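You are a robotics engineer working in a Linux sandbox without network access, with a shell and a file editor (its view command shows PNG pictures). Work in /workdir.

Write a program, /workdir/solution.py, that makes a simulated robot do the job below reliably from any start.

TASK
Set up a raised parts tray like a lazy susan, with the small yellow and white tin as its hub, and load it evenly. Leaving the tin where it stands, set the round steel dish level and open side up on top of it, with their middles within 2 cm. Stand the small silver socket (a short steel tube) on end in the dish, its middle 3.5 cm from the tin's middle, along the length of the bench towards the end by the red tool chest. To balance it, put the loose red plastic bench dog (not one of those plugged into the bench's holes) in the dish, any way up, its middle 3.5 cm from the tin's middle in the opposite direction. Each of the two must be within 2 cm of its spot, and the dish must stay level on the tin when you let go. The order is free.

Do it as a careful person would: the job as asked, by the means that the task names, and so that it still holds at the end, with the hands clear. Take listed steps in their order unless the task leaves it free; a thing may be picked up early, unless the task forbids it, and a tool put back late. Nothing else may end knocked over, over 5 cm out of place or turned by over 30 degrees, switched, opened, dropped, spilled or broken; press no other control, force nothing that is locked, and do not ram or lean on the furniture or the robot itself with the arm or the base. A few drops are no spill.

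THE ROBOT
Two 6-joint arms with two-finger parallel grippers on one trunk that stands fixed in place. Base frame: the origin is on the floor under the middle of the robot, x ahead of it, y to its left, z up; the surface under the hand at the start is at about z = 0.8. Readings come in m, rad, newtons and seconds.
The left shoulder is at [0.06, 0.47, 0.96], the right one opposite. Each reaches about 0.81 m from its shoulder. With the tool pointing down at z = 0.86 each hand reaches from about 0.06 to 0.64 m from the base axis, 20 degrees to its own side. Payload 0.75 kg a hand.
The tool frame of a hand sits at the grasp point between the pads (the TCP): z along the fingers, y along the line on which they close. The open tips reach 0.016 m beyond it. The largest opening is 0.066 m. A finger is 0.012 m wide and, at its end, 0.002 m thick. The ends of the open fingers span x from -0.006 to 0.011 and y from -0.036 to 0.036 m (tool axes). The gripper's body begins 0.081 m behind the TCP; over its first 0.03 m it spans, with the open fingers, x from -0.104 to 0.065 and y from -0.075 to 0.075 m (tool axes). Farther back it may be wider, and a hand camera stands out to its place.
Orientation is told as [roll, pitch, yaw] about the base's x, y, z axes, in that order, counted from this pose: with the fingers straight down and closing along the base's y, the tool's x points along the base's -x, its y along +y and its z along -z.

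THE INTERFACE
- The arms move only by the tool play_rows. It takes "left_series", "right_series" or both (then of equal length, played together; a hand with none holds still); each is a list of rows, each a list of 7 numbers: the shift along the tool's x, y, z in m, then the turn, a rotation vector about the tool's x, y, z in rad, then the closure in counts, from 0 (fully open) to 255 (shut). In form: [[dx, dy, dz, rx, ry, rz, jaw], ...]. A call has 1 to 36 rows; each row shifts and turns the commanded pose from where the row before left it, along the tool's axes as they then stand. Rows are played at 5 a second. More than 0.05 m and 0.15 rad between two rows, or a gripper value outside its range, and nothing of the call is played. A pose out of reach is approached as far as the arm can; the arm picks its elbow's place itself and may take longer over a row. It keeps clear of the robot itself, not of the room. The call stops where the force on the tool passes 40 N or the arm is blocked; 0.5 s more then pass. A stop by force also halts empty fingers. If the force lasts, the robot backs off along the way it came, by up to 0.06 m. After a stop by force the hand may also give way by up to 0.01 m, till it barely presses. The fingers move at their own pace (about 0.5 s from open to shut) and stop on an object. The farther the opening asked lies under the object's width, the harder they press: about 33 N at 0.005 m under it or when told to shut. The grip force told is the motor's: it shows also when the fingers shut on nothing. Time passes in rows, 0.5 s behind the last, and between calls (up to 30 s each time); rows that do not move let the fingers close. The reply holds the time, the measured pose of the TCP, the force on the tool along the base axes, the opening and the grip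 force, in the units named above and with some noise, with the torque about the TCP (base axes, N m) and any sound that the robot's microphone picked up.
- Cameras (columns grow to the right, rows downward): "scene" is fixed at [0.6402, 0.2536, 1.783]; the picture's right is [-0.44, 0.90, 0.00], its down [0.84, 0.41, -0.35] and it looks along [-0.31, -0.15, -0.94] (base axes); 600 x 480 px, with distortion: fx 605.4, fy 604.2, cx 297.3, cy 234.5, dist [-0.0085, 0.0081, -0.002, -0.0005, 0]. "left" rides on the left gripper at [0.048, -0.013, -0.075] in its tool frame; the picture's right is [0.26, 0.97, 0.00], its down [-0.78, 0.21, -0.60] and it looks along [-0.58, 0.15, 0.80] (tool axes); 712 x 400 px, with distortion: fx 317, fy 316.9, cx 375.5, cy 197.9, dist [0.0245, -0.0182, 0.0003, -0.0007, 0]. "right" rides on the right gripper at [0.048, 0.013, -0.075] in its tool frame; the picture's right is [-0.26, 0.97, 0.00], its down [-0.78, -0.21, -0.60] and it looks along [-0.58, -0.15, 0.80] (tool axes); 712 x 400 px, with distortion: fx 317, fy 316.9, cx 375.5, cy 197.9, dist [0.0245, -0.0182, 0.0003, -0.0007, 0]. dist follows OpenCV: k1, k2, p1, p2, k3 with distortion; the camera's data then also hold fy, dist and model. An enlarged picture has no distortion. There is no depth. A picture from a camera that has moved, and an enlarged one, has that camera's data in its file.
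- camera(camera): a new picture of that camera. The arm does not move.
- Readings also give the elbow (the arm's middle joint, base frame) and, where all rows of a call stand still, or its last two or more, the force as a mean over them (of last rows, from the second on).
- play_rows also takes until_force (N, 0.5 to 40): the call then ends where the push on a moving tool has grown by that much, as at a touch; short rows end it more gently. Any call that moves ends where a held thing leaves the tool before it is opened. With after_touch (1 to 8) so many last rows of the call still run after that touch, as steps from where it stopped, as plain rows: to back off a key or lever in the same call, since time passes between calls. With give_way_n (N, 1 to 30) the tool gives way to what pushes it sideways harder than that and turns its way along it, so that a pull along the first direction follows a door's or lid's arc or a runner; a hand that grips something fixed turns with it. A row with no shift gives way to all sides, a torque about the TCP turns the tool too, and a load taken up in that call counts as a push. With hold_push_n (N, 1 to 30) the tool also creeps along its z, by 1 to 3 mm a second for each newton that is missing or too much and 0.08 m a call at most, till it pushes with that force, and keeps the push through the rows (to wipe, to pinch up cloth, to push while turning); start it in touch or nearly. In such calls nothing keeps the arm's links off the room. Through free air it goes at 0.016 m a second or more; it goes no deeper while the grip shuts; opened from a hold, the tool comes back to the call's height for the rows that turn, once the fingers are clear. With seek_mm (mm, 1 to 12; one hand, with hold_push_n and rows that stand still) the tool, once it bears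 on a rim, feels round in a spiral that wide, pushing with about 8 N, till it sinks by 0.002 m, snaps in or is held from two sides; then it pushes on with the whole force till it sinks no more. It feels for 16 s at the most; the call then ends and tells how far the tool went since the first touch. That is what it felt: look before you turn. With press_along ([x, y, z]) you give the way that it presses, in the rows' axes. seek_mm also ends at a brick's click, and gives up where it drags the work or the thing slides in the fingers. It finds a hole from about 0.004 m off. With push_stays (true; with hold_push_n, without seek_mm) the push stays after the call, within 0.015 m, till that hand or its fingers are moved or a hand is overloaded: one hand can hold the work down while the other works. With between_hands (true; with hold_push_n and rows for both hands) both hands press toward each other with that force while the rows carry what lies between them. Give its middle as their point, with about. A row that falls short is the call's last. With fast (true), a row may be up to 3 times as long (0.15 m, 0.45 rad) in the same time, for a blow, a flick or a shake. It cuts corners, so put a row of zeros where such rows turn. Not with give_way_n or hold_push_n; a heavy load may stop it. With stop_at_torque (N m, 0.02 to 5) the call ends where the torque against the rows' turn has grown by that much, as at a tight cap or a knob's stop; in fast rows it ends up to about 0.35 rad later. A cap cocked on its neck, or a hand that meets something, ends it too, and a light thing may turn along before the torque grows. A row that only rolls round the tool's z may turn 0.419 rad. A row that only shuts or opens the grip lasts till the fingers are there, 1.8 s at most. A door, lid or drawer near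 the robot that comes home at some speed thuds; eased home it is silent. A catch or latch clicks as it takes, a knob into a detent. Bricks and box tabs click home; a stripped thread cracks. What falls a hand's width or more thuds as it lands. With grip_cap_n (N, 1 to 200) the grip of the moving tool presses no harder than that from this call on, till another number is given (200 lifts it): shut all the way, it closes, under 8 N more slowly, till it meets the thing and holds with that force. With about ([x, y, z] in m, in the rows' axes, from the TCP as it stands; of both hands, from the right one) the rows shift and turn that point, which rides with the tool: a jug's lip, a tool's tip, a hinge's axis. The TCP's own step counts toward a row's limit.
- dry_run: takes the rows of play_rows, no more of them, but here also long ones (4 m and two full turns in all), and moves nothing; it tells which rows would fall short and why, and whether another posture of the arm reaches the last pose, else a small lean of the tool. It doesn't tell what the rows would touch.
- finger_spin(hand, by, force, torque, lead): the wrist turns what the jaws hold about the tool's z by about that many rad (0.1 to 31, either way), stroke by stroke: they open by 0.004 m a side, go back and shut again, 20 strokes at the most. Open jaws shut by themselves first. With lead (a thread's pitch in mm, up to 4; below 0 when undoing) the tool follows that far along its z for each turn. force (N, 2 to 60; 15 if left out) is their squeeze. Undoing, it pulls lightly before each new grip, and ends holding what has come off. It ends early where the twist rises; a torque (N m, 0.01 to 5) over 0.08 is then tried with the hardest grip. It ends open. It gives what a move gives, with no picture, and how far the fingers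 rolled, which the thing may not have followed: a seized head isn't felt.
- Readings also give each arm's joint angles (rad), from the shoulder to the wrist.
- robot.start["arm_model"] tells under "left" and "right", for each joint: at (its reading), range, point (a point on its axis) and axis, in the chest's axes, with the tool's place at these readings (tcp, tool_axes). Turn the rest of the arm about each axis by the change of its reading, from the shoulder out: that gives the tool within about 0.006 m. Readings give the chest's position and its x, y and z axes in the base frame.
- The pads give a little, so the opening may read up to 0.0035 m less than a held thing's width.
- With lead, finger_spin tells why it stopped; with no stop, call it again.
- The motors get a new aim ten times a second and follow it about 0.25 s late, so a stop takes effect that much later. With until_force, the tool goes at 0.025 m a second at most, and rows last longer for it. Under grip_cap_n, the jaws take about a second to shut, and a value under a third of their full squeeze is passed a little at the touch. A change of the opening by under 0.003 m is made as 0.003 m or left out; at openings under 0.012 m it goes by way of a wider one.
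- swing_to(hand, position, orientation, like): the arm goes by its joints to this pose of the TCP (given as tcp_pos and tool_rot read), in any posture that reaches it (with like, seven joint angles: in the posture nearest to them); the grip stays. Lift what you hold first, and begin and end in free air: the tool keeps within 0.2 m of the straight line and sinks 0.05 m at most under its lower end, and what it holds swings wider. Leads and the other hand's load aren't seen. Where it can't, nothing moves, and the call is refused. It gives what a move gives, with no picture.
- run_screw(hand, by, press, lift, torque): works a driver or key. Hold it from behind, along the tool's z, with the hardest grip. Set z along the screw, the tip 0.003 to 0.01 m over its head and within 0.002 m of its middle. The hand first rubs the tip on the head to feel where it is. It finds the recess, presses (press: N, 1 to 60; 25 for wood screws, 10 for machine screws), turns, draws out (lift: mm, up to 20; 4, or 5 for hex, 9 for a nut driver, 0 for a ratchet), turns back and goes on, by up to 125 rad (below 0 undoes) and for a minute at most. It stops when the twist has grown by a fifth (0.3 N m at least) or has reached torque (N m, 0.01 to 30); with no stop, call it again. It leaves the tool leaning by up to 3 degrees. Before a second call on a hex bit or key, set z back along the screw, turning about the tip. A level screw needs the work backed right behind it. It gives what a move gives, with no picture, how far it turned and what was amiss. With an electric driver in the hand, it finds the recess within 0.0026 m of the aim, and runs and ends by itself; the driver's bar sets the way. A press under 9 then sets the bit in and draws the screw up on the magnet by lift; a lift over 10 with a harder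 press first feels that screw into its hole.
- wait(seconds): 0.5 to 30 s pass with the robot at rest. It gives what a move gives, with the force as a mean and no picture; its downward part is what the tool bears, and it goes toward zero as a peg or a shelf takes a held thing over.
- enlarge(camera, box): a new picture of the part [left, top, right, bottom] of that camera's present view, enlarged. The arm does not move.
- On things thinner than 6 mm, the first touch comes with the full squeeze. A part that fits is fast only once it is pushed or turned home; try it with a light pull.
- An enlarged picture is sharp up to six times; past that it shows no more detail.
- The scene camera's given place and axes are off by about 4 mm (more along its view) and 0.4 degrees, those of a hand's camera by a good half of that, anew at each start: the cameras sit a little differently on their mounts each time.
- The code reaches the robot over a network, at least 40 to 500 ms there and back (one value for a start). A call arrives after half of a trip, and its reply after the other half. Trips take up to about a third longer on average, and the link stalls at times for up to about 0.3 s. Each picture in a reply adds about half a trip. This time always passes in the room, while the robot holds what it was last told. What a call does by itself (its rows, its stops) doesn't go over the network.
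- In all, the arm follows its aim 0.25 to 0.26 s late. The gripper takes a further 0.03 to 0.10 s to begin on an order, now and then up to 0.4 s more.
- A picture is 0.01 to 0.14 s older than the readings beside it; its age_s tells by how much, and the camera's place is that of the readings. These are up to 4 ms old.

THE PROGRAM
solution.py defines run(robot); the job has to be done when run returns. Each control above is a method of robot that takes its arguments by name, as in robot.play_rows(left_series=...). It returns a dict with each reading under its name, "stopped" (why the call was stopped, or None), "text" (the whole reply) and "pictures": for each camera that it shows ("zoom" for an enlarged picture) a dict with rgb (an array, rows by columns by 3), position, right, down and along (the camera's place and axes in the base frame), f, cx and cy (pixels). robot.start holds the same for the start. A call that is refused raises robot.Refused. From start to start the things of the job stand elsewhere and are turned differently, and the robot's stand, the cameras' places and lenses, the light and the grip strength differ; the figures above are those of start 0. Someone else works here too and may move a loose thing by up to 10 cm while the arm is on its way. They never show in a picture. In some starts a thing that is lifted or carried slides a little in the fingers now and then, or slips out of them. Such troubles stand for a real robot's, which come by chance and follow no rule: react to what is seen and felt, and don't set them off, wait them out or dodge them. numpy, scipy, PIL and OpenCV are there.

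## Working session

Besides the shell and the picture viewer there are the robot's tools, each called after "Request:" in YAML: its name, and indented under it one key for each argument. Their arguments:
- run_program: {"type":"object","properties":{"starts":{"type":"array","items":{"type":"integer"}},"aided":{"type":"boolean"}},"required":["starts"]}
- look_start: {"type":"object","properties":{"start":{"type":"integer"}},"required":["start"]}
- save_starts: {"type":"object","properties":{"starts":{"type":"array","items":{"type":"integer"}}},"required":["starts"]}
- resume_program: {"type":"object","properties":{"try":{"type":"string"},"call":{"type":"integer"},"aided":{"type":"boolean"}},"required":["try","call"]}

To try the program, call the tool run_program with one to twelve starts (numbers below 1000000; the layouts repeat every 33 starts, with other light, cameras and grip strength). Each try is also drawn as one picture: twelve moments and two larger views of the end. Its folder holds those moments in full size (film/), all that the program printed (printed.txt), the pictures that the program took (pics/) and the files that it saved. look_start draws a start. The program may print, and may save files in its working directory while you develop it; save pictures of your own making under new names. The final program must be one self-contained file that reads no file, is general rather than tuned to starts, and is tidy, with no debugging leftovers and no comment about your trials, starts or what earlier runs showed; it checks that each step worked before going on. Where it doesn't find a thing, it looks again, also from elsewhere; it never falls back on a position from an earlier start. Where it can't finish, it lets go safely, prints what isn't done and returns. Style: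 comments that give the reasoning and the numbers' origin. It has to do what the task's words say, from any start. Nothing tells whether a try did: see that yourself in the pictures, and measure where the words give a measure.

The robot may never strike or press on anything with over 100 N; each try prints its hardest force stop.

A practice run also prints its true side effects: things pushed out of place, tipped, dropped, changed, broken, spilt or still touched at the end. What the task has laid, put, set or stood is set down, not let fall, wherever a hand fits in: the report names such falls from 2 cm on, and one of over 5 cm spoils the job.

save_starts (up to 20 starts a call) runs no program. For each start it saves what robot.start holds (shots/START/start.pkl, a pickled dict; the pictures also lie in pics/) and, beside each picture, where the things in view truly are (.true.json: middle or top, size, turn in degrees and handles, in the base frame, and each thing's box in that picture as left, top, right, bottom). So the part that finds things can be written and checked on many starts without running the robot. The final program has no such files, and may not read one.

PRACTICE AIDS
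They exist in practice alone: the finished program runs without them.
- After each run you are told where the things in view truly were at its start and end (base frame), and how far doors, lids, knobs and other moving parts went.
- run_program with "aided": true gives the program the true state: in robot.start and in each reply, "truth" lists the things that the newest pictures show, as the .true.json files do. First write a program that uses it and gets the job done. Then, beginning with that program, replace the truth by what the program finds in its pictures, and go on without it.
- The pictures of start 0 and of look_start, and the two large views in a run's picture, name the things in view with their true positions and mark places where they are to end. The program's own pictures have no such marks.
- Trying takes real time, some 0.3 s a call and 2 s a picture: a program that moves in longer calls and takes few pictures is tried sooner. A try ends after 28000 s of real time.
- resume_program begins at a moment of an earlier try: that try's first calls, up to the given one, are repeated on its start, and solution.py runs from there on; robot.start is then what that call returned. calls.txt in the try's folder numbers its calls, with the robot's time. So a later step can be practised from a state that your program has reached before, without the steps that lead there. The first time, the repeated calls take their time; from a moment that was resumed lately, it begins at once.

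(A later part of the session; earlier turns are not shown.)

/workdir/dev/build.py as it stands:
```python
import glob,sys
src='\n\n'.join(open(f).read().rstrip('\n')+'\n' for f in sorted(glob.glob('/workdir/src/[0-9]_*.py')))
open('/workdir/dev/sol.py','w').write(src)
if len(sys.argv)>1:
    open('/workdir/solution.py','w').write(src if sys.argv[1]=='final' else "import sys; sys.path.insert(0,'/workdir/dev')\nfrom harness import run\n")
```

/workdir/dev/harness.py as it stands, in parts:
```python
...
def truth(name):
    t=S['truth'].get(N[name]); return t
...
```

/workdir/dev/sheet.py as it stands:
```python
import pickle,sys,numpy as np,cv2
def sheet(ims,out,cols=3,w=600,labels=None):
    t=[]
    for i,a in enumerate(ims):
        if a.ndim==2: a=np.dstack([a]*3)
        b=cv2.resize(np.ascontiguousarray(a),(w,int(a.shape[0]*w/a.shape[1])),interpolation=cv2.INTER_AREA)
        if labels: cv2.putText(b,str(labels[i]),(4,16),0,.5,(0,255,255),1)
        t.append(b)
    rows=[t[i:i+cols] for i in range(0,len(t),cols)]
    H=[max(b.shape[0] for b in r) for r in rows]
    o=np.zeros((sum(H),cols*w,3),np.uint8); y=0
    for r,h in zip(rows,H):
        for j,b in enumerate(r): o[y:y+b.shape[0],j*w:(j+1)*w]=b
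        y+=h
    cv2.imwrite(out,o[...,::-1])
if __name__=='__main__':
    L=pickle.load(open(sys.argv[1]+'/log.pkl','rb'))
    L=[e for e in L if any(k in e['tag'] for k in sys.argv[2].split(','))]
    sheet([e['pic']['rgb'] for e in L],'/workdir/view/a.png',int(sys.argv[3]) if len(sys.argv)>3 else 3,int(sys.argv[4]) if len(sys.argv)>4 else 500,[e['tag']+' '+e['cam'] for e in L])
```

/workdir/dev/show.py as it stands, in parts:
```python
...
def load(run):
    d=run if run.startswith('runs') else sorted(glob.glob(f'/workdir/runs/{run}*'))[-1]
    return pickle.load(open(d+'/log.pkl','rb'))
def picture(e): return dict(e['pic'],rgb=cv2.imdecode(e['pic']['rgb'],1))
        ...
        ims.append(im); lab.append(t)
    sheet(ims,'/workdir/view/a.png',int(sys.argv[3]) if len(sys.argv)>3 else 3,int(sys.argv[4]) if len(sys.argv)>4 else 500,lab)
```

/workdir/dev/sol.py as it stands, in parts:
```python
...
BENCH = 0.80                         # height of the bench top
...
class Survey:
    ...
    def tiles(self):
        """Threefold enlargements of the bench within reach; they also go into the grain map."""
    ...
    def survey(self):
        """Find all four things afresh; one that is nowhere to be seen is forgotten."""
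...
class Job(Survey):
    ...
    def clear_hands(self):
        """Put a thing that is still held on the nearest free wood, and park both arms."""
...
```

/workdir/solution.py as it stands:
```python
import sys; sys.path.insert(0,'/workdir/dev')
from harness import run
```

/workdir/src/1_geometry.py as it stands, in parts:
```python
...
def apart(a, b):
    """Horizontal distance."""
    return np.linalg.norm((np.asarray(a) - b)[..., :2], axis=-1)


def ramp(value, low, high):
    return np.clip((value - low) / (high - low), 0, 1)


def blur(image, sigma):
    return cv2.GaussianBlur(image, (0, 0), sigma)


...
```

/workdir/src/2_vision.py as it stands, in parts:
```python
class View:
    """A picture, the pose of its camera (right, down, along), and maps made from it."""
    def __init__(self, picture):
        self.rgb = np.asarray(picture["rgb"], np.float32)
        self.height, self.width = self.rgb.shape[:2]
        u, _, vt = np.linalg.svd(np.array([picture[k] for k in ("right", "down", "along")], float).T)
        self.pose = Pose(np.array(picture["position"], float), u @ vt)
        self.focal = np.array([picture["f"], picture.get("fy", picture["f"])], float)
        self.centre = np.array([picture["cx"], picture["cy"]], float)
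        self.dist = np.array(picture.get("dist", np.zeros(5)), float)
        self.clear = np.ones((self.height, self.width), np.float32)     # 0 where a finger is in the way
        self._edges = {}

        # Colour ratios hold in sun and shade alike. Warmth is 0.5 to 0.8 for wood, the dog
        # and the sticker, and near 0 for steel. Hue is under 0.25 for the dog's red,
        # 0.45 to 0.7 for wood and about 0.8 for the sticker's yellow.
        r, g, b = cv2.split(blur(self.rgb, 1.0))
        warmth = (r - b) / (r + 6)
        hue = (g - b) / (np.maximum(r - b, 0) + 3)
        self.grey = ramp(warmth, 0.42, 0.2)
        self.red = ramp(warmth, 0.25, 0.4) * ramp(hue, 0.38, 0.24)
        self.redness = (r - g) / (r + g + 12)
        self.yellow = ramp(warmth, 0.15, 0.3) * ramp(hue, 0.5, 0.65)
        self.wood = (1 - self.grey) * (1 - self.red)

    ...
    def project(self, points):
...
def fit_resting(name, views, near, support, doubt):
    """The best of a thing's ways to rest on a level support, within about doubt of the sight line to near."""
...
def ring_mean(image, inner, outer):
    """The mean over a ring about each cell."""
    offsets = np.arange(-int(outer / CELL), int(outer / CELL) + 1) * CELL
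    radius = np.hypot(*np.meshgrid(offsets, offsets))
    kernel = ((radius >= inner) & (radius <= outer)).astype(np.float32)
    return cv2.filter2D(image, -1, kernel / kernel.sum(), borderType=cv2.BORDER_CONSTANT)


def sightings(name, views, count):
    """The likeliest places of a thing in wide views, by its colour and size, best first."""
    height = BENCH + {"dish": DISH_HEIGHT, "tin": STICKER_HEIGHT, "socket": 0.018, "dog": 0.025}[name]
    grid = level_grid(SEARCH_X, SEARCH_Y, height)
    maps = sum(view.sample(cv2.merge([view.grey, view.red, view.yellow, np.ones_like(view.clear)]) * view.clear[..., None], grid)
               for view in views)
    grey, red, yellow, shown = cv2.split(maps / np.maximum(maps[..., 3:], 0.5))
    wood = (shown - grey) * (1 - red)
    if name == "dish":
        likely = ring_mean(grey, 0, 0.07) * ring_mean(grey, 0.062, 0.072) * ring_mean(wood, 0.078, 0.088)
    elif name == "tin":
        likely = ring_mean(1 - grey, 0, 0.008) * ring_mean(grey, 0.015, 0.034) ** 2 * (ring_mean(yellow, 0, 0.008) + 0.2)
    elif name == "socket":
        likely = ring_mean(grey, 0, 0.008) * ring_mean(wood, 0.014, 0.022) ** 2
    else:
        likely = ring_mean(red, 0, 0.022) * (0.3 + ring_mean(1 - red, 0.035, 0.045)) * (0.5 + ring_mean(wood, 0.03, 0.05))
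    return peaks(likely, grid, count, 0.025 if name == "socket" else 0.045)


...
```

```bash
cd /workdir && python - <<'E'
import re
p='src/2_vision.py'; s=open(p).read()
old=s[s.index("        # Colour ratios hold in sun and shade alike."):s.index("        self.wood = (1 - self.grey)")]
new='''        # Colour ratios hold in sun and shade alike. Warmth is 0.5 to 0.8 for wood and the dog, and near 0
        # for steel. Hue is about 0.8 for the sticker's yellow and 0.35 to 0.65 for wood, by the camera's
        # colour cast; the dog's red has under half the wood's hue.
        r, g, b = cv2.split(blur(self.rgb, 1.0))
        warmth = (r - b) / (r + 6)
        hue = (g - b) / (np.maximum(r - b, 0) + 3)
        wood_hue = np.median(np.r_[hue[(warmth > 0.45) & (hue > 0.3)], np.full(5000, 0.5)])
        self.grey = ramp(warmth, 0.42, 0.2)
        self.red = ramp(warmth, 0.25, 0.4) * ramp(hue / wood_hue, 0.72, 0.48)
        self.redness = (r - g) / (r + g + 12)
        self.yellow = ramp(warmth, 0.08, 0.16) * ramp(hue, 0.55, 0.7)
'''
s=s.replace(old,new)
s=s.replace("likely = ring_mean(1 - grey, 0, 0.008) * ring_mean(grey, 0.015, 0.034) ** 2 * (ring_mean(yellow, 0, 0.008) + 0.2)",
"likely = ring_mean(grey, 0.015, 0.034) ** 2 * ring_mean(wood, 0.04, 0.06) * (0.3 + ring_mean(yellow, 0, 0.008))")
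open(p,'w').write(s)
E
cp dev/scenario.py dev/scenario_drops.py
cat > dev/scenario.py <<'E'
def scenario(robot):
    job=Job(robot); job.clear_hands(); job.survey()
    print(' '.join(f"{t.name} {t.fit:.2f} {np.linalg.norm(t.place-truth(t.name)['centre']-S.get('off',0))*1e3:.1f}" for t in job.things.values()), 'pics',S['pic'])
E
python dev/build.py stub; python dev/t_col.py | head -50
```

```text
start R10 R90 | wood warmth | wood hue | dog w h | sticker w h
by col 7
[[34.   53.68 87.42  0.72  0.75  0.77  0.37  0.4   0.42  0.84  0.1   0.62  0.64]
 [13.   43.18 59.44  0.65  0.68  0.71  0.4   0.42  0.44  0.75  0.09  0.57  0.69]
 [14.   46.29 73.47  0.68  0.71  0.73  0.4   0.42  0.45  0.81  0.09  0.59  0.69]
 [ 3.   58.26 86.33  0.66  0.71  0.72  0.41  0.43  0.46  0.8   0.12  0.55  0.72]
 [69.   46.37 65.91  0.66  0.7   0.72  0.4   0.43  0.47  0.79  0.05  0.56  0.74]]
by col 4
[[ 41.   132.44 180.41   0.5    0.53   0.56   0.5    0.53   0.56   0.7    0.13   0.33   0.82]
 [ 40.   172.85 222.88   0.49   0.54   0.62   0.5    0.52   0.55   0.68   0.14   0.38   0.78]
 [ 74.   165.86 212.87   0.49   0.54   0.58   0.49   0.51   0.54   0.68   0.12   0.37   0.77]
 [ 33.   149.43 190.2    0.51   0.55   0.6    0.54   0.56   0.59   0.69   0.15   0.35   0.87]
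 [  8.   147.81 209.52   0.48   0.55   0.6    0.51   0.53   0.56   0.66   0.14   0.37   0.81]]
by col 10
[[100.   179.87 197.55   0.64   0.66   0.68   0.55   0.57   0.59   0.78   0.2    0.47   0.81]
 [  1.    89.11 221.64   0.58   0.64   0.68   0.47   0.51   0.53   0.74   0.19   0.55   0.77]
 [  9.   171.33 205.92   0.55   0.58   0.6    0.56   0.58   0.61   0.7    0.18   0.33   0.92]
 [ 37.   146.56 201.78   0.66   0.68   0.7    0.5    0.53   0.55   0.79   0.18   0.49   0.76]
 [ 47.   173.4  231.26   0.54   0.63   0.65   0.5    0.52   0.55   0.76   0.17   0.42   0.8 ]]
by col 9
[[ 45.   127.6  172.43   0.56   0.61   0.65   0.55   0.57   0.59   0.66   0.16   0.4    0.84]
 [  8.   147.81 209.52   0.48   0.55   0.6    0.51   0.53   0.56   0.66   0.14   0.37   0.81]
 [ 50.   132.93 182.65   0.51   0.57   0.62   0.54   0.56   0.58   0.67   0.15   0.35   0.86]
 [ 40.   172.85 222.88   0.49   0.54   0.62   0.5    0.52   0.55   0.68   0.14   0.38   0.78]
 [ 74.   165.86 212.87   0.49   0.54   0.58   0.49   0.51   0.54   0.68   0.12   0.37   0.77]]
by col 11
[[  9.   171.33 205.92   0.55   0.58   0.6    0.56   0.58   0.61   0.7    0.18   0.33   0.92]
 [116.    93.2  144.2    0.47   0.57   0.61   0.53   0.56   0.59   0.69   0.11   0.33   0.93]
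 [ 41.   132.44 180.41   0.5    0.53   0.56   0.5    0.53   0.56   0.7    0.13   0.33   0.82]
 [ 33.   149.43 190.2    0.51   0.55   0.6    0.54   0.56   0.59   0.69   0.15   0.35   0.87]
 [ 50.   132.93 182.65   0.51   0.57   0.62   0.54   0.56   0.58   0.67   0.15   0.35   0.86]]
by col 12
[[ 34.    53.68  87.42   0.72   0.75   0.77   0.37   0.4    0.42   0.84   0.1    0.62   0.64]
 [ 51.    43.67 222.07   0.65   0.73   0.76   0.4    0.48   0.5    0.75   0.09   0.55   0.67]
 [ 14.    46.29  73.47   0.68   0.71   0.73   0.4    0.42   0.45   0.81   0.09   0.59   0.69]
 [ 73.   160.88 210.09   0.54   0.59   0.65   0.44   0.47   0.5    0.7    0.14   0.43   0.69]
 [ 17.   105.36 151.3    0.62   0.68   0.71   0.45   0.49   0.51   0.75   0.12   0.48   0.69]]
```

Request:
run_program:
  starts: [34,36,48,51,69,114,118,13,14,8,74,75]
  aided: true

```text
start 34: the program ran to its end; ended at 8 s after 11 calls; force stops 0; side effects: none; picture: runs/016_start34/film.png
truly, at the start (base frame, m): steel parts dish middle [0.379, 0.393, 0.821], turned 94.0 degrees; small wax polish tin middle [0.339, 0.086, 0.836], turned -90.0 degrees; thirteen millimetre socket middle [0.522, 0.047, 0.814], turned 140.0 degrees; bench dog middle [0.361, -0.023, 0.82], turned 149.0 degrees; left vice crank middle [0.353, -0.051, 0.739], turned to 0.0 degrees (shut -144.0, open 4680.0); marker pen middle [0.6, 0.216, 0.809], turned 5.0 degrees; sanding block middle [0.625, 0.355, 0.815], turned -82.0 degrees; marker cap middle [0.605, 0.165, 0.81], turned 5.0 degrees
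truly, at the end (base frame, m): steel parts dish middle [0.379, 0.393, 0.821], turned 94.0 degrees; small wax polish tin middle [0.339, 0.086, 0.836], turned -90.0 degrees; thirteen millimetre socket middle [0.522, 0.047, 0.814], turned 140.0 degrees; bench dog middle [0.361, -0.023, 0.82], turned 149.0 degrees
truly, parts that move: left vice crank turns from -144 (shut) to 4680 (open) degrees: 0 at the start, 0 to 0 on the way, 0 at the end
cv2.merge([view.grey, view.red, view.yellow, np.ones_like(view.clear)]) * view.clear[..., None], grid)
               for view in views)
  File "/workdir/dev/sol.py", line 547, in <genexpr>
    maps = sum(view.sample(cv2.merge([view.grey, view.red, view.yellow, np.ones_like(view.clear)]) * view.clear[..., None], grid)
                           ~~~~~~~~~^^^^^^^^^^^^^^^^^^^^^^^^^^^^^^^^^^^^^^^^^^^^^^^^^^^^^^^^^^^^^^
cv2.error: OpenCV(4.12.0) /io/opencv/modules/core/src/merge.dispatch.cpp:130: error: (-215:Assertion failed) mv[i].size == mv[0].size && mv[i].depth() == depth in function 'merge'


sim 4s real 11s cpu 1s pics 9

start 36: the program ran to its end; ended at 6 s after 10 calls; force stops 0; side effects: none; picture: runs/016_start36/film.png
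truly, at the start (base frame, m): steel parts dish middle [0.37, 0.351, 0.821], turned 87.0 degrees; small wax polish tin middle [0.338, 0.083, 0.836], turned -90.0 degrees; thirteen millimetre socket middle [0.52, -0.081, 0.814], turned -7.0 degrees; bench dog middle [0.337, 0.004, 0.82], turned -66.0 degrees; left vice crank middle [0.353, -0.001, 0.739], turned to 0.0 degrees (shut -144.0, open 4680.0); sanding block middle [0.625, 0.405, 0.815], turned -82.0 degrees; marker pen middle [0.6, 0.266, 0.809], turned 5.0 degrees; marker cap middle [0.605, 0.215, 0.81], turned 5.0 degrees; sponge middle [0.78, 0.415, 0.816]; rusty steel plate middle [0.785, 0.312, 0.803], turned -2.0 degrees
truly, at the end (base frame, m): steel parts dish middle [0.37, 0.351, 0.821], turned 87.0 degrees; small wax polish tin middle [0.338, 0.083, 0.836], turned -90.0 degrees; thirteen millimetre socket middle [0.52, -0.081, 0.814], turned -7.0 degrees; bench dog middle [0.337, 0.004, 0.82], turned -66.0 degrees
truly, parts that move: left vice crank turns from -144 (shut) to 4680 (open) degrees: 0 at the start, 0 to 0 on the way, 0 at the end
cv2.merge([view.grey, view.red, view.yellow, np.ones_like(view.clear)]) * view.clear[..., None], grid)
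               for view in views)
  File "/workdir/dev/sol.py", line 547, in <genexpr>
    maps = sum(view.sample(cv2.merge([view.grey, view.red, view.yellow, np.ones_like(view.clear)]) * view.clear[..., None], grid)
                           ~~~~~~~~~^^^^^^^^^^^^^^^^^^^^^^^^^^^^^^^^^^^^^^^^^^^^^^^^^^^^^^^^^^^^^^
cv2.error: OpenCV(4.12.0) /io/opencv/modules/core/src/merge.dispatch.cpp:130: error: (-215:Assertion failed) mv[i].size == mv[0].size && mv[i].depth() == depth in function 'merge'


sim 5s real 10s cpu 2s pics 8

start 48: the program ran to its end; ended at 7 s after 9 calls; force stops 0; side effects: none; picture: runs/016_start48/film.png
truly, at the start (base frame, m): steel parts dish middle [0.478, 0.032, 0.821], turned 178.0 degrees; small wax polish tin middle [0.442, -0.155, 0.836], turned -90.0 degrees; thirteen millimetre socket middle [0.53, -0.255, 0.814], turned 31.0 degrees; bench dog middle [0.288, -0.41, 0.82], turned 102.0 degrees; sanding block middle [0.625, 0.355, 0.815], turned -82.0 degrees; vice jaw middle [0.676, -0.367, 0.789], slid to 0.0 (shut -0.002, open 0.065); left vice crank middle [0.353, -0.051, 0.739], turned to 0.0 degrees (shut -144.0, open 4680.0); right vice crank middle [0.353, -0.682, 0.739], turned to 0.0 degrees (shut -144.0, open 4680.0)
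truly, at the end (base frame, m): steel parts dish middle [0.478, 0.032, 0.821], turned 178.0 degrees; small wax polish tin middle [0.442, -0.155, 0.836], turned -90.0 degrees; thirteen millimetre socket middle [0.53, -0.255, 0.814], turned 31.0 degrees; bench dog middle [0.288, -0.41, 0.82], turned 102.0 degrees; left vice crank middle [0.353, -0.051, 0.739], turned to 0.0 degrees (shut -144.0, open 4680.0)
truly, parts that move: vice jaw slides from -2 (shut) to 65 (open) mm: 0 at the start, 0 to 0 on the way, 0 at the end; left vice crank turns from -144 (shut) to 4680 (open) degrees: 0 at the start, 0 to 0 on the way, 0 at the end; right vice crank turns from -144 (shut) to 4680 (open) degrees: 0 at the start, 0 to 0 on the way, 0 at the end
cv2.merge([view.grey, view.red, view.yellow, np.ones_like(view.clear)]) * view.clear[..., None], grid)
               for view in views)
  File "/workdir/dev/sol.py", line 547, in <genexpr>
    maps = sum(view.sample(cv2.merge([view.grey, view.red, view.yellow, np.ones_like(view.clear)]) * view.clear[..., None], grid)
                           ~~~~~~~~~^^^^^^^^^^^^^^^^^^^^^^^^^^^^^^^^^^^^^^^^^^^^^^^^^^^^^^^^^^^^^^
cv2.error: OpenCV(4.12.0) /io/opencv/modules/core/src/merge.dispatch.cpp:130: error: (-215:Assertion failed) mv[i].size == mv[0].size && mv[i].depth() == depth in function 'merge'


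sim 5s real 10s cpu 2s pics 7

start 51: the program ran to its end; ended at 11 s after 9 calls; force stops 0; side effects: none; picture: runs/016_start51/film.png
truly, at the start (base frame, m): steel parts dish middle [0.384, 0.112, 0.821], turned 175.0 degrees; small wax polish tin middle [0.328, -0.077, 0.836], turned -90.0 degrees; thirteen millimetre socket middle [0.514, -0.333, 0.814], turned 95.0 degrees; bench dog middle [0.325, -0.37, 0.82], turned 145.0 degrees; left vice crank middle [0.353, -0.051, 0.739], turned to 0.0 degrees (shut -144.0, open 4680.0); marker cap middle [0.605, 0.165, 0.81], turned 5.0 degrees; marker pen middle [0.6, 0.216, 0.809], turned 5.0 degrees; vice jaw middle [0.676, -0.367, 0.789], slid to 0.0 (shut -0.002, open 0.065); right vice crank middle [0.353, -0.682, 0.739], turned to 0.0 degrees (shut -144.0, open 4680.0)
truly, at the end (base frame, m): steel parts dish middle [0.384, 0.112, 0.821], turned 175.0 degrees; small wax polish tin middle [0.328, -0.077, 0.836], turned -90.0 degrees; thirteen millimetre socket middle [0.514, -0.333, 0.814], turned 95.0 degrees; bench dog middle [0.325, -0.37, 0.82], turned 145.0 degrees
truly, parts that move: left vice crank turns from -144 (shut) to 4680 (open) degrees: 0 at the start, 0 to 0 on the way, 0 at the end; vice jaw slides from -2 (shut) to 65 (open) mm: 0 at the start, 0 to 0 on the way, 0 at the end; right vice crank turns from -144 (shut) to 4680 (open) degrees: 0 at the start, 0 to 0 on the way, 0 at the end
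cv2.merge([view.grey, view.red, view.yellow, np.ones_like(view.clear)]) * view.clear[..., None], grid)
               for view in views)
  File "/workdir/dev/sol.py", line 547, in <genexpr>
    maps = sum(view.sample(cv2.merge([view.grey, view.red, view.yellow, np.ones_like(view.clear)]) * view.clear[..., None], grid)
                           ~~~~~~~~~^^^^^^^^^^^^^^^^^^^^^^^^^^^^^^^^^^^^^^^^^^^^^^^^^^^^^^^^^^^^^^
cv2.error: OpenCV(4.12.0) /io/opencv/modules/core/src/merge.dispatch.cpp:130: error: (-215:Assertion failed) mv[i].size == mv[0].size && mv[i].depth() == depth in function 'merge'


sim 6s real 13s cpu 2s pics 7

start 69: the program ran to its end; ended at 7 s after 11 calls; force stops 0; side effects: none; picture: runs/016_start69/film.png
truly, at the start (base frame, m): steel parts dish middle [0.37, 0.351, 0.821], turned 87.0 degrees; small wax polish tin middle [0.338, 0.083, 0.836], turned -90.0 degrees; thirteen millimetre socket middle [0.52, -0.081, 0.814], turned -7.0 degrees; bench dog middle [0.337, 0.004, 0.82], turned -66.0 degrees; marker pen middle [0.6, 0.266, 0.809], turned 5.0 degrees; sanding block middle [0.625, 0.405, 0.815], turned -82.0 degrees; marker cap middle [0.605, 0.215, 0.81], turned 5.0 degrees; left vice crank middle [0.353, -0.001, 0.739], turned to 0.0 degrees (shut -144.0, open 4680.0)
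truly, at the end (base frame, m): steel parts dish middle [0.37, 0.351, 0.821], turned 87.0 degrees; small wax polish tin middle [0.338, 0.083, 0.836], turned -90.0 degrees; thirteen millimetre socket middle [0.52, -0.081, 0.814], turned -7.0 degrees; bench dog middle [0.337, 0.004, 0.82], turned -66.0 degrees
truly, parts that move: left vice crank turns from -144 (shut) to 4680 (open) degrees: 0 at the start, 0 to 0 on the way, 0 at the end
cv2.merge([view.grey, view.red, view.yellow, np.ones_like(view.clear)]) * view.clear[..., None], grid)
               for view in views)
  File "/workdir/dev/sol.py", line 547, in <genexpr>
    maps = sum(view.sample(cv2.merge([view.grey, view.red, view.yellow, np.ones_like(view.clear)]) * view.clear[..., None], grid)
                           ~~~~~~~~~^^^^^^^^^^^^^^^^^^^^^^^^^^^^^^^^^^^^^^^^^^^^^^^^^^^^^^^^^^^^^^
cv2.error: OpenCV(4.12.0) /io/opencv/modules/core/src/merge.dispatch.cpp:130: error: (-215:Assertion failed) mv[i].size == mv[0].size && mv[i].depth() == depth in function 'merge'


sim 4s real 9s cpu 1s pics 9

start 114: the program ran to its end; ended at 10 s after 10 calls; force stops 0; side effects: none; picture: runs/016_start114/film.png
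truly, at the start (base frame, m): steel parts dish middle [0.478, 0.032, 0.821], turned 178.0 degrees; small wax polish tin middle [0.442, -0.155, 0.836], turned -90.0 degrees; thirteen millimetre socket middle [0.53, -0.255, 0.814], turned 31.0 degrees; bench dog middle [0.288, -0.41, 0.82], turned 102.0 degrees; sanding block middle [0.625, 0.355, 0.815], turned -82.0 degrees; right vice crank middle [0.353, -0.682, 0.739], turned to 0.0 degrees (shut -144.0, open 4680.0); vice jaw middle [0.676, -0.367, 0.789], slid to 0.0 (shut -0.002, open 0.065)
truly, at the end (base frame, m): steel parts dish middle [0.478, 0.032, 0.821], turned 178.0 degrees; small wax polish tin middle [0.442, -0.155, 0.836], turned -90.0 degrees; thirteen millimetre socket middle [0.53, -0.255, 0.814], turned 31.0 degrees; bench dog middle [0.288, -0.41, 0.82], turned 102.0 degrees; left vice crank middle [0.353, -0.051, 0.739], turned to 0.0 degrees (shut -144.0, open 4680.0)
truly, parts that move: right vice crank turns from -144 (shut) to 4680 (open) degrees: 0 at the start, 0 to 0 on the way, 0 at the end; vice jaw slides from -2 (shut) to 65 (open) mm: 0 at the start, 0 to 0 on the way, 0 at the end; left vice crank turns from -144 (shut) to 4680 (open) degrees: 0 at the start, 0 to 0 on the way, 0 at the end
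cv2.merge([view.grey, view.red, view.yellow, np.ones_like(view.clear)]) * view.clear[..., None], grid)
               for view in views)
  File "/workdir/dev/sol.py", line 547, in <genexpr>
    maps = sum(view.sample(cv2.merge([view.grey, view.red, view.yellow, np.ones_like(view.clear)]) * view.clear[..., None], grid)
                           ~~~~~~~~~^^^^^^^^^^^^^^^^^^^^^^^^^^^^^^^^^^^^^^^^^^^^^^^^^^^^^^^^^^^^^^
cv2.error: OpenCV(4.12.0) /io/opencv/modules/core/src/merge.dispatch.cpp:130: error: (-215:Assertion failed) mv[i].size == mv[0].size && mv[i].depth() == depth in function 'merge'


sim 6s real 13s cpu 2s pics 8

start 118: the program ran to its end; ended at 9 s after 9 calls; force stops 0; side effects: none; picture: runs/016_start118/film.png
truly, at the start (base frame, m): steel parts dish middle [0.452, 0.486, 0.821], turned 100.0 degrees; small wax polish tin middle [0.411, 0.174, 0.836], turned -90.0 degrees; thirteen millimetre socket middle [0.504, 0.101, 0.814], turned 131.0 degrees; bench dog middle [0.376, -0.05, 0.82], turned -17.0 degrees; left vice crank middle [0.353, 0.049, 0.739], turned to 0.0 degrees (shut -144.0, open 4680.0); marker pen middle [0.6, 0.316, 0.809], turned 5.0 degrees; sanding block middle [0.625, 0.455, 0.815], turned -82.0 degrees; marker cap middle [0.605, 0.265, 0.81], turned 5.0 degrees
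truly, at the end (base frame, m): steel parts dish middle [0.452, 0.486, 0.821], turned 100.0 degrees; small wax polish tin middle [0.411, 0.174, 0.836], turned -90.0 degrees; thirteen millimetre socket middle [0.504, 0.101, 0.814], turned 131.0 degrees; bench dog middle [0.376, -0.05, 0.82], turned -17.0 degrees
truly, parts that move: left vice crank turns from -144 (shut) to 4680 (open) degrees: 0 at the start, 0 to 0 on the way, 0 at the end
cv2.merge([view.grey, view.red, view.yellow, np.ones_like(view.clear)]) * view.clear[..., None], grid)
               for view in views)
  File "/workdir/dev/sol.py", line 547, in <genexpr>
    maps = sum(view.sample(cv2.merge([view.grey, view.red, view.yellow, np.ones_like(view.clear)]) * view.clear[..., None], grid)
                           ~~~~~~~~~^^^^^^^^^^^^^^^^^^^^^^^^^^^^^^^^^^^^^^^^^^^^^^^^^^^^^^^^^^^^^^
cv2.error: OpenCV(4.12.0) /io/opencv/modules/core/src/merge.dispatch.cpp:130: error: (-215:Assertion failed) mv[i].size == mv[0].size && mv[i].depth() == depth in function 'merge'


sim 5s real 11s cpu 1s pics 7

start 13: the program ran to its end; ended at 6 s after 10 calls; force stops 0; side effects: none; picture: runs/016_start13/film.png
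truly, at the start (base frame, m): steel parts dish middle [0.435, 0.267, 0.821], turned 12.0 degrees; small wax polish tin middle [0.487, 0.038, 0.836], turned -90.0 degrees; thirteen millimetre socket middle [0.546, -0.171, 0.814], turned 38.0 degrees; bench dog middle [0.481, -0.298, 0.82], turned 24.0 degrees; left vice crank middle [0.403, 0.049, 0.739], turned to 0.0 degrees (shut -144.0, open 4680.0)
truly, at the end (base frame, m): steel parts dish middle [0.435, 0.267, 0.821], turned 12.0 degrees; small wax polish tin middle [0.487, 0.038, 0.836], turned -90.0 degrees; thirteen millimetre socket middle [0.546, -0.171, 0.814], turned 38.0 degrees; bench dog middle [0.481, -0.298, 0.82], turned 24.0 degrees
truly, parts that move: left vice crank turns from -144 (shut) to 4680 (open) degrees: 0 at the start, 0 to 0 on the way, 0 at the end
cv2.merge([view.grey, view.red, view.yellow, np.ones_like(view.clear)]) * view.clear[..., None], grid)
               for view in views)
  File "/workdir/dev/sol.py", line 547, in <genexpr>
    maps = sum(view.sample(cv2.merge([view.grey, view.red, view.yellow, np.ones_like(view.clear)]) * view.clear[..., None], grid)
                           ~~~~~~~~~^^^^^^^^^^^^^^^^^^^^^^^^^^^^^^^^^^^^^^^^^^^^^^^^^^^^^^^^^^^^^^
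cv2.error: OpenCV(4.12.0) /io/opencv/modules/core/src/merge.dispatch.cpp:130: error: (-215:Assertion failed) mv[i].size == mv[0].size && mv[i].depth() == depth in function 'merge'


sim 4s real 10s cpu 1s pics 8

start 14: the program ran to its end; ended at 6 s after 10 calls; force stops 0; side effects: none; picture: runs/016_start14/film.png
truly, at the start (base frame, m): steel parts dish middle [0.387, 0.185, 0.821], turned -3.0 degrees; small wax polish tin middle [0.389, 0.026, 0.836], turned -90.0 degrees; thirteen millimetre socket middle [0.46, -0.267, 0.814], turned 35.0 degrees; bench dog middle [0.431, -0.097, 0.82], turned 176.0 degrees; left vice crank middle [0.353, -0.101, 0.739], turned to 0.0 degrees (shut -144.0, open 4680.0); marker cap middle [0.605, 0.115, 0.81], turned 5.0 degrees; marker pen middle [0.6, 0.166, 0.809], turned 5.0 degrees
truly, at the end (base frame, m): steel parts dish middle [0.387, 0.185, 0.821], turned -3.0 degrees; small wax polish tin middle [0.389, 0.026, 0.836], turned -90.0 degrees; thirteen millimetre socket middle [0.46, -0.267, 0.814], turned 35.0 degrees; bench dog middle [0.431, -0.097, 0.82], turned 176.0 degrees; left vice crank middle [0.353, -0.101, 0.739], turned to 0.0 degrees (shut -144.0, open 4680.0)
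truly, parts that move: left vice crank turns from -144 (shut) to 4680 (open) degrees: 0 at the start, 0 to 0 on the way, 0 at the end
cv2.merge([view.grey, view.red, view.yellow, np.ones_like(view.clear)]) * view.clear[..., None], grid)
               for view in views)
  File "/workdir/dev/sol.py", line 547, in <genexpr>
    maps = sum(view.sample(cv2.merge([view.grey, view.red, view.yellow, np.ones_like(view.clear)]) * view.clear[..., None], grid)
                           ~~~~~~~~~^^^^^^^^^^^^^^^^^^^^^^^^^^^^^^^^^^^^^^^^^^^^^^^^^^^^^^^^^^^^^^
cv2.error: OpenCV(4.12.0) /io/opencv/modules/core/src/merge.dispatch.cpp:130: error: (-215:Assertion failed) mv[i].size == mv[0].size && mv[i].depth() == depth in function 'merge'


sim 4s real 10s cpu 2s pics 8

start 8: the program ran to its end; ended at 7 s after 10 calls; force stops 0; side effects: none; picture: runs/016_start8/film.png
truly, at the start (base frame, m): steel parts dish middle [0.46, 0.098, 0.821], turned 14.0 degrees; small wax polish tin middle [0.405, -0.046, 0.836], turned -90.0 degrees; thirteen millimetre socket middle [0.486, -0.226, 0.814], turned 4.0 degrees; bench dog middle [0.355, -0.269, 0.82], turned 168.0 degrees; left vice crank middle [0.353, 0.049, 0.739], turned to 0.0 degrees (shut -144.0, open 4680.0); vice jaw middle [0.676, -0.267, 0.789], slid to 0.0 (shut -0.002, open 0.065)
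truly, at the end (base frame, m): steel parts dish middle [0.46, 0.098, 0.821], turned 14.0 degrees; small wax polish tin middle [0.405, -0.046, 0.836], turned -90.0 degrees; thirteen millimetre socket middle [0.486, -0.226, 0.814], turned 4.0 degrees; bench dog middle [0.355, -0.269, 0.82], turned 168.0 degrees
truly, parts that move: left vice crank turns from -144 (shut) to 4680 (open) degrees: 0 at the start, 0 to 0 on the way, 0 at the end; vice jaw slides from -2 (shut) to 65 (open) mm: 0 at the start, 0 to 0 on the way, 0 at the end
cv2.merge([view.grey, view.red, view.yellow, np.ones_like(view.clear)]) * view.clear[..., None], grid)
               for view in views)
  File "/workdir/dev/sol.py", line 547, in <genexpr>
    maps = sum(view.sample(cv2.merge([view.grey, view.red, view.yellow, np.ones_like(view.clear)]) * view.clear[..., None], grid)
                           ~~~~~~~~~^^^^^^^^^^^^^^^^^^^^^^^^^^^^^^^^^^^^^^^^^^^^^^^^^^^^^^^^^^^^^^
cv2.error: OpenCV(4.12.0) /io/opencv/modules/core/src/merge.dispatch.cpp:130: error: (-215:Assertion failed) mv[i].size == mv[0].size && mv[i].depth() == depth in function 'merge'


sim 4s real 11s cpu 2s pics 8

start 74: the program ran to its end; ended at 9 s after 8 calls; force stops 0; side effects: none; picture: runs/016_start74/film.png
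truly, at the start (base frame, m): steel parts dish middle [0.46, 0.098, 0.821], turned 14.0 degrees; small wax polish tin middle [0.405, -0.046, 0.836], turned -90.0 degrees; thirteen millimetre socket middle [0.486, -0.226, 0.814], turned 4.0 degrees; bench dog middle [0.355, -0.269, 0.82], turned 168.0 degrees; left vice crank middle [0.353, 0.049, 0.739], turned to 0.0 degrees (shut -144.0, open 4680.0)
truly, at the end (base frame, m): steel parts dish middle [0.46, 0.098, 0.821], turned 14.0 degrees; small wax polish tin middle [0.405, -0.046, 0.836], turned -90.0 degrees; thirteen millimetre socket middle [0.486, -0.226, 0.814], turned 4.0 degrees; bench dog middle [0.355, -0.269, 0.82], turned 168.0 degrees
truly, parts that move: left vice crank turns from -144 (shut) to 4680 (open) degrees: 0 at the start, 0 to 0 on the way, 0 at the end
cv2.merge([view.grey, view.red, view.yellow, np.ones_like(view.clear)]) * view.clear[..., None], grid)
               for view in views)
  File "/workdir/dev/sol.py", line 547, in <genexpr>
    maps = sum(view.sample(cv2.merge([view.grey, view.red, view.yellow, np.ones_like(view.clear)]) * view.clear[..., None], grid)
                           ~~~~~~~~~^^^^^^^^^^^^^^^^^^^^^^^^^^^^^^^^^^^^^^^^^^^^^^^^^^^^^^^^^^^^^^
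cv2.error: OpenCV(4.12.0) /io/opencv/modules/core/src/merge.dispatch.cpp:130: error: (-215:Assertion failed) mv[i].size == mv[0].size && mv[i].depth() == depth in function 'merge'


sim 4s real 9s cpu 1s pics 6

start 75: the program ran to its end; ended at 8 s after 8 calls; force stops 0; side effects: none; picture: runs/016_start75/film.png
truly, at the start (base frame, m): steel parts dish middle [0.35, 0.344, 0.821], turned 129.0 degrees; small wax polish tin middle [0.339, 0.134, 0.836], turned -90.0 degrees; thirteen millimetre socket middle [0.482, -0.075, 0.814], turned 90.0 degrees; bench dog middle [0.426, 0.017, 0.82], turned -66.0 degrees; left vice crank middle [0.353, -0.001, 0.739], turned to 0.0 degrees (shut -144.0, open 4680.0); marker pen middle [0.6, 0.266, 0.809], turned 5.0 degrees; marker cap middle [0.605, 0.215, 0.81], turned 5.0 degrees; sanding block middle [0.625, 0.405, 0.815], turned -82.0 degrees
truly, at the end (base frame, m): steel parts dish middle [0.35, 0.344, 0.821], turned 129.0 degrees; small wax polish tin middle [0.339, 0.134, 0.836], turned -90.0 degrees; thirteen millimetre socket middle [0.482, -0.075, 0.814], turned 90.0 degrees; bench dog middle [0.426, 0.017, 0.82], turned -66.0 degrees
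truly, parts that move: left vice crank turns from -144 (shut) to 4680 (open) degrees: 0 at the start, 0 to 0 on the way, 0 at the end
cv2.merge([view.grey, view.red, view.yellow, np.ones_like(view.clear)]) * view.clear[..., None], grid)
               for view in views)
  File "/workdir/dev/sol.py", line 547, in <genexpr>
    maps = sum(view.sample(cv2.merge([view.grey, view.red, view.yellow, np.ones_like(view.clear)]) * view.clear[..., None], grid)
                           ~~~~~~~~~^^^^^^^^^^^^^^^^^^^^^^^^^^^^^^^^^^^^^^^^^^^^^^^^^^^^^^^^^^^^^^
cv2.error: OpenCV(4.12.0) /io/opencv/modules/core/src/merge.dispatch.cpp:130: error: (-215:Assertion failed) mv[i].size == mv[0].size && mv[i].depth() == depth in function 'merge'


sim 5s real 9s cpu 1s pics 6
```

```bash
cd /workdir && sed -i 's/wood_hue = np.median(np.r_\[hue\[(warmth > 0.45) \& (hue > 0.3)\], np.full(5000, 0.5)\])/wood_hue = float(np.median(np.r_[hue[(warmth > 0.45) \& (hue > 0.3)], np.full(5000, 0.5)]))/' src/2_vision.py && python dev/build.py && cat > dev/t_sight.py <<'E'
import sys; sys.path.insert(0,'/workdir/dev')
from show import *
N=dict(dish='steel parts dish',tin='small wax polish tin',socket='thirteen millimetre socket',dog='bench dog')
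for d in sorted(sum([glob.glob('/workdir/runs/'+a+'*') for a in sys.argv[1:]],[])):
    L=load('runs/'+d.split('/')[-1]); pics=[e for e in L if e['kind']=='pic' and e['zoom']]
    f0=pics[0]['pic']['f']; tiles=[]
    for e in pics:
        if e['pic']['f']>1.05*f0: break
        tiles.append(View(picture(e))); T=e['truth']
    o=d[-8:]
    for k,m in N.items():
        P=sightings(k,tiles,8); c=T[m]['centre']
        r=[i for i,p in enumerate(P) if apart(p,c)<.02]
        o+=f' | {k} #{r[0] if r else None}'
        if r:
            v=max(tiles,key=lambda v:-np.abs(v.project(P[r[0]])-(300,240)).max())
            t=fit_resting(k,[v],P[r[0]],BENCH,.005); o+=f' {t.fit:.2f}'
    print(o,flush=True)
E
python dev/t_sight.py 016 012 011
```

```text
1_start0 | dish #0 0.78 | tin #0 0.78 | socket #2 1.04 | dog #0 0.98
1_start1 | dish #0 0.73 | tin #0 0.70 | socket #1 0.92 | dog #0 0.92
_start17 | dish #0 0.81 | tin #0 0.75 | socket #0 1.05 | dog #0 0.98
1_start3 | dish #0 0.79 | tin #0 0.77 | socket #1 0.99 | dog #0 1.01
1_start5 | dish #0 0.60 | tin #0 0.79 | socket #2 1.07 | dog #0 0.95
1_start7 | dish #0 0.85 | tin #0 0.79 | socket #2 1.01 | dog #0 0.99
_start10 | dish #0 0.74 | tin #0 0.76 | socket #0 1.12 | dog #0 1.01
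2_start2 | dish #0 0.81 | tin #0 0.74 | socket #1 1.07 | dog #0 0.93
2_start4 | dish #0 0.64 | tin #0 0.74 | socket #0 1.00 | dog #0 0.97
2_start6 | dish #0 0.69 | tin #0 0.75 | socket #0 1.03 | dog #0 1.02
2_start8 | dish #0 0.72 | tin #0 0.54 | socket #0 1.06 | dog #0 0.99
2_start9 | dish #0 0.80 | tin #0 0.81 | socket #0 1.06 | dog #0 0.99
start114 | dish #0 0.70 | tin #0 0.80 | socket #4 1.03 | dog #0 1.03
start118 | dish #0 0.66 | tin #0 0.82 | socket #0 0.87 | dog #0 0.98
_start13 | dish #0 0.68 | tin #0 0.81 | socket #2 0.99 | dog #0 0.97
_start14 | dish #0 0.79 | tin #0 0.81 | socket #0 1.01 | dog #0 1.00
_start34 | dish #0 0.64 | tin #0 0.65 | socket #1 0.94 | dog #0 1.03
_start36 | dish #0 0.72 | tin #0 0.68 | socket #1 1.04 | dog #0 0.99
_start48 | dish #0 0.78 | tin #0 0.78 | socket #6 0.89 | dog #0 1.03
_start51 | dish #0 0.69 | tin #0 0.80 | socket #None | dog #0 0.98
_start69 | dish #0 0.75 | tin #0 0.77 | socket #1 0.95 | dog #0 0.90
_start74 | dish #0 0.71 | tin #0 0.73 | socket #0 1.04 | dog #0 0.96
_start75 | dish #0 0.70 | tin #0 0.71 | socket #0 1.09 | dog #0 1.00
6_start8 | dish #0 0.72 | tin #0 0.55 | socket #0 1.05 | dog #0 0.99
```

```bash
cd /workdir && cat > /tmp/a.py <<'E'
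import sys; sys.path.insert(0,'/workdir/dev')
from show import *
N=dict(dish='steel parts dish',tin='small wax polish tin',socket='thirteen millimetre socket',dog='bench dog')
ims=[];lab=[]
for d,k in (('016_start51','socket'),('016_start48','socket'),('016_start8','tin')):
    L=load('runs/'+d); pics=[e for e in L if e['kind']=='pic' and e['zoom']]
    tiles=[View(picture(e)) for e in pics]; c=np.array(pics[-1]['truth'][N[k]]['centre'])
    v=max(tiles,key=lambda v:-np.abs(v.project(c)-(300,240)).max())
    im=np.uint8(v.rgb); P=sightings(k,tiles,8)
    print(np.round(P,2)[:,:2].tolist(),c)
    for i,p in enumerate(P): cv2.putText(im,str(i),tuple(np.int32(v.project(p))+10),0,.6,(0,255,0),2)
    cv2.circle(im,np.int32(v.project(c)),30,(255,0,255),1)
    ims+= [im,np.uint8(255*v.grey)]; lab+=[d,'grey']
sheet(ims,'/workdir/view/a.png',2,520,lab)
E
python /tmp/a.py
```

```text
[[0.68, -0.06], [0.66, -0.11], [0.6, 0.26], [0.71, -0.29], [0.61, 0.15], [0.6, 0.2], [0.6, 0.23], [0.69, 0.27]] [ 0.514 -0.333  0.814]
[[0.69, -0.67], [0.69, -0.05], [0.66, -0.1], [0.61, 0.15], [0.6, 0.26], [0.71, -0.28], [0.53, -0.25], [0.71, -0.43]] [ 0.53  -0.255  0.814]
[[0.4, -0.05], [0.58, 0.04], [0.4, 0.57], [0.52, 0.57], [0.71, 0.33], [0.58, -0.23], [0.58, -0.15], [0.58, -0.0]] [ 0.405 -0.046  0.836]
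```

View /workdir/view/a.png

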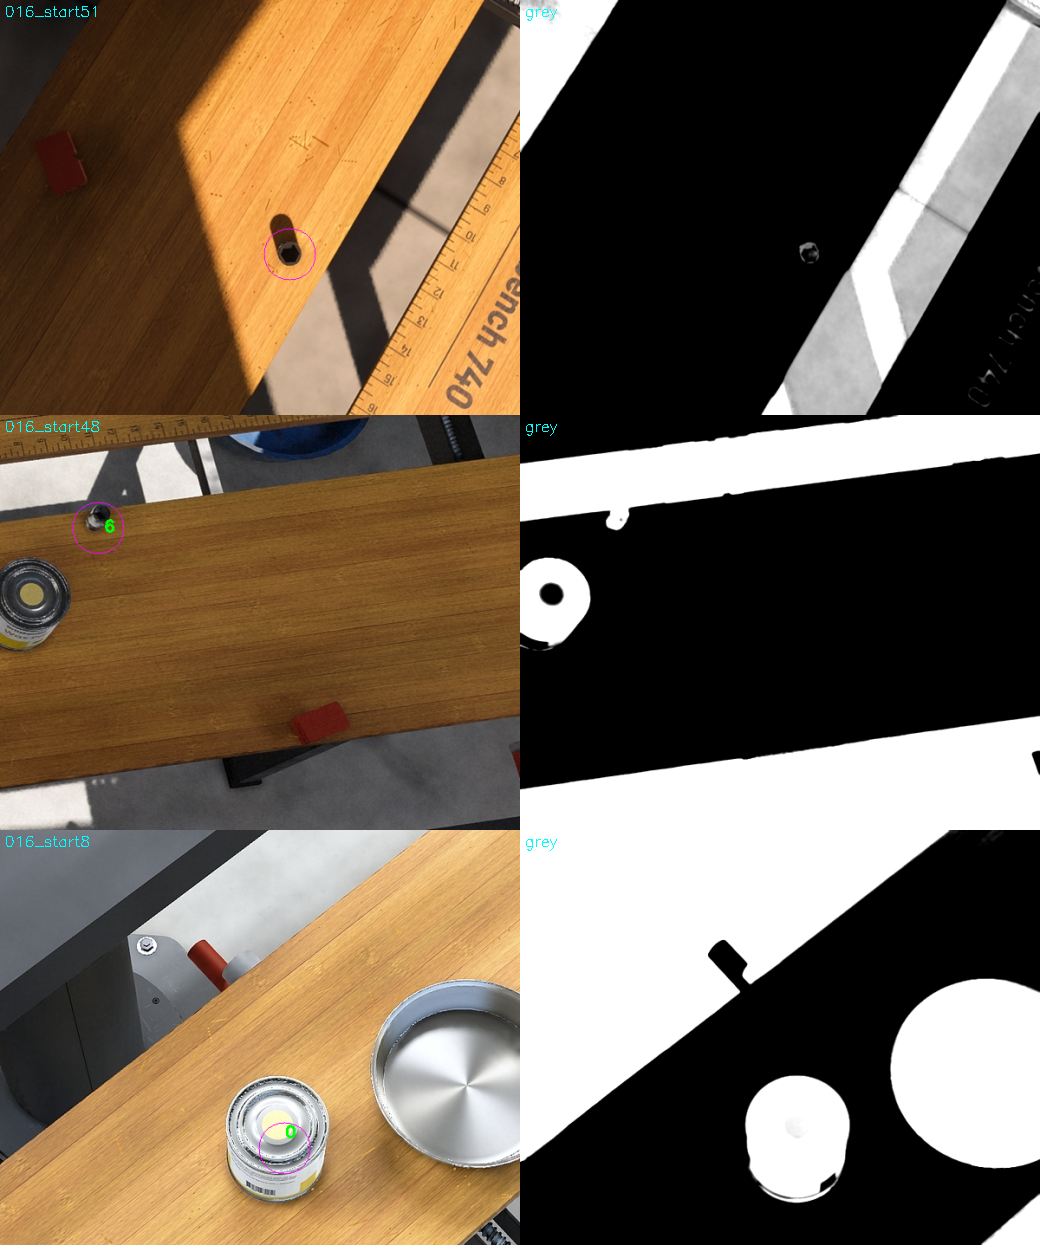

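```bash
cd /workdir && cat > /tmp/a.py <<'E'
import sys; sys.path.insert(0,'/workdir/dev')
from show import *
np.set_printoptions(precision=2,suppress=True,linewidth=170)
N=dict(dish='steel parts dish',tin='small wax polish tin',socket='thirteen millimetre socket',dog='bench dog')
for d in sorted(glob.glob('/workdir/runs/016*')+glob.glob('/workdir/runs/011*')):
    L=load('runs/'+d.split('/')[-1]); pics=[e for e in L if e['kind']=='pic' and e['zoom']]
    pics=[e for e in pics[:10] if e['pic']['f']<1.05*pics[0]['pic']['f']]
    tiles=[View(picture(e)) for e in pics]; o=d[-8:]
    for k in('socket','dish','tin'):
        c=np.array(pics[-1]['truth'][N[k]]['centre'])
        v=max(tiles,key=lambda v:-np.abs(v.project(c)-(300,240)).max())
        t=fit_resting(k,[v],c,BENCH,.006)
        r,g,b=cv2.split(blur(v.rgb,1.0)); W=(r-b)/(r+6); H=(g-b)/(np.maximum(r-b,0)+3)
        w=W[(W>.45)&(H>.3)]
        m=np.zeros(W.shape,np.uint8); cv2.fillConvexPoly(m,cv2.convexHull(np.int32(v.project(t.points))),1); m=cv2.erode(m,np.ones((5,5),np.uint8))>0
        o+=f' | {k} {t.fit:.2f} {np.percentile(W[m],[20,50,80])}'
        if k=='socket': o+=f' wood {np.percentile(w,[2,20,50,80])}'
    print(o)
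E
python /tmp/a.py
```

```text
1_start0 | socket 1.04 [0.06 0.09 0.14] wood [0.58 0.6  0.62 0.65] | dish 0.78 [0.   0.06 0.1 ] | tin 0.78 [0.03 0.05 0.09]
1_start1 | socket 0.92 [0.16 0.21 0.25] wood [0.47 0.52 0.58 0.63] | dish 0.73 [0.14 0.18 0.21] | tin 0.70 [0.04 0.12 0.2 ]
_start17 | socket 1.05 [0.18 0.21 0.23] wood [0.59 0.62 0.64 0.65] | dish 0.81 [0.07 0.13 0.18] | tin 0.75 [0.04 0.07 0.22]
1_start3 | socket 0.99 [0.   0.11 0.16] wood [0.45 0.63 0.7  0.71] | dish 0.79 [0.04 0.09 0.12] | tin 0.77 [0.01 0.05 0.11]
1_start5 | socket 1.07 [0.09 0.15 0.27] wood [0.47 0.52 0.55 0.58] | dish 0.61 [-0.02  0.04  0.05] | tin 0.79 [-0.08 -0.06  0.08]
1_start7 | socket 1.01 [-0.06 -0.    0.04] wood [0.6  0.62 0.63 0.64] | dish 0.85 [-0.07 -0.01  0.04] | tin 0.79 [-0.05 -0.02  0.05]
start114 | socket 1.03 [0.04 0.08 0.1 ] wood [0.53 0.67 0.69 0.7 ] | dish 0.70 [-0.    0.03  0.08] | tin 0.80 [-0.03  0.    0.05]
start118 | socket 0.88 [0.07 0.1  0.17] wood [0.47 0.65 0.67 0.69] | dish 0.66 [0.01 0.05 0.07] | tin 0.82 [-0.02  0.    0.04]
_start13 | socket 1.00 [0.16 0.2  0.4 ] wood [0.51 0.57 0.66 0.68] | dish 0.68 [0.02 0.07 0.12] | tin 0.81 [-0.    0.03  0.06]
_start14 | socket 1.01 [0.09 0.1  0.15] wood [0.45 0.54 0.71 0.72] | dish 0.79 [0.06 0.09 0.12] | tin 0.81 [0.04 0.06 0.08]
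_start34 | socket 0.94 [0.02 0.22 0.29] wood [0.69 0.73 0.74 0.75] | dish 0.64 [0.16 0.21 0.25] | tin 0.65 [0.14 0.19 0.33]
_start36 | socket 1.05 [0.07 0.24 0.28] wood [0.45 0.47 0.49 0.53] | dish 0.72 [0.06 0.16 0.2 ] | tin 0.68 [0.02 0.08 0.21]
_start48 | socket 0.90 [-0.04  0.06  0.09] wood [0.57 0.66 0.67 0.69] | dish 0.78 [-0.15 -0.04  0.03] | tin 0.78 [-0.07 -0.03  0.07]
_start51 | socket 0.90 [0.34 0.4  0.44] wood [0.57 0.63 0.68 0.71] | dish 0.69 [0.08 0.12 0.2 ] | tin 0.80 [0.03 0.07 0.25]
_start69 | socket 0.95 [-0.14  0.06  0.09] wood [0.65 0.67 0.69 0.71] | dish 0.75 [-0.05  0.02  0.07] | tin 0.77 [-0.05  0.01  0.15]
_start74 | socket 1.05 [-0.01  0.03  0.08] wood [0.51 0.53 0.54 0.55] | dish 0.71 [-0.03  0.    0.04] | tin 0.73 [-0.06 -0.03  0.02]
_start75 | socket 1.09 [-0.06 -0.02  0.05] wood [0.46 0.53 0.57 0.58] | dish 0.70 [-0.07 -0.04 -0.01] | tin 0.71 [-0.11 -0.08 -0.01]
6_start8 | socket 1.05 [-0.03 -0.01  0.01] wood [0.48 0.51 0.53 0.55] | dish 0.72 [-0.04 -0.02  0.01] | tin 0.55 [-0.05 -0.03 -0.01]
```

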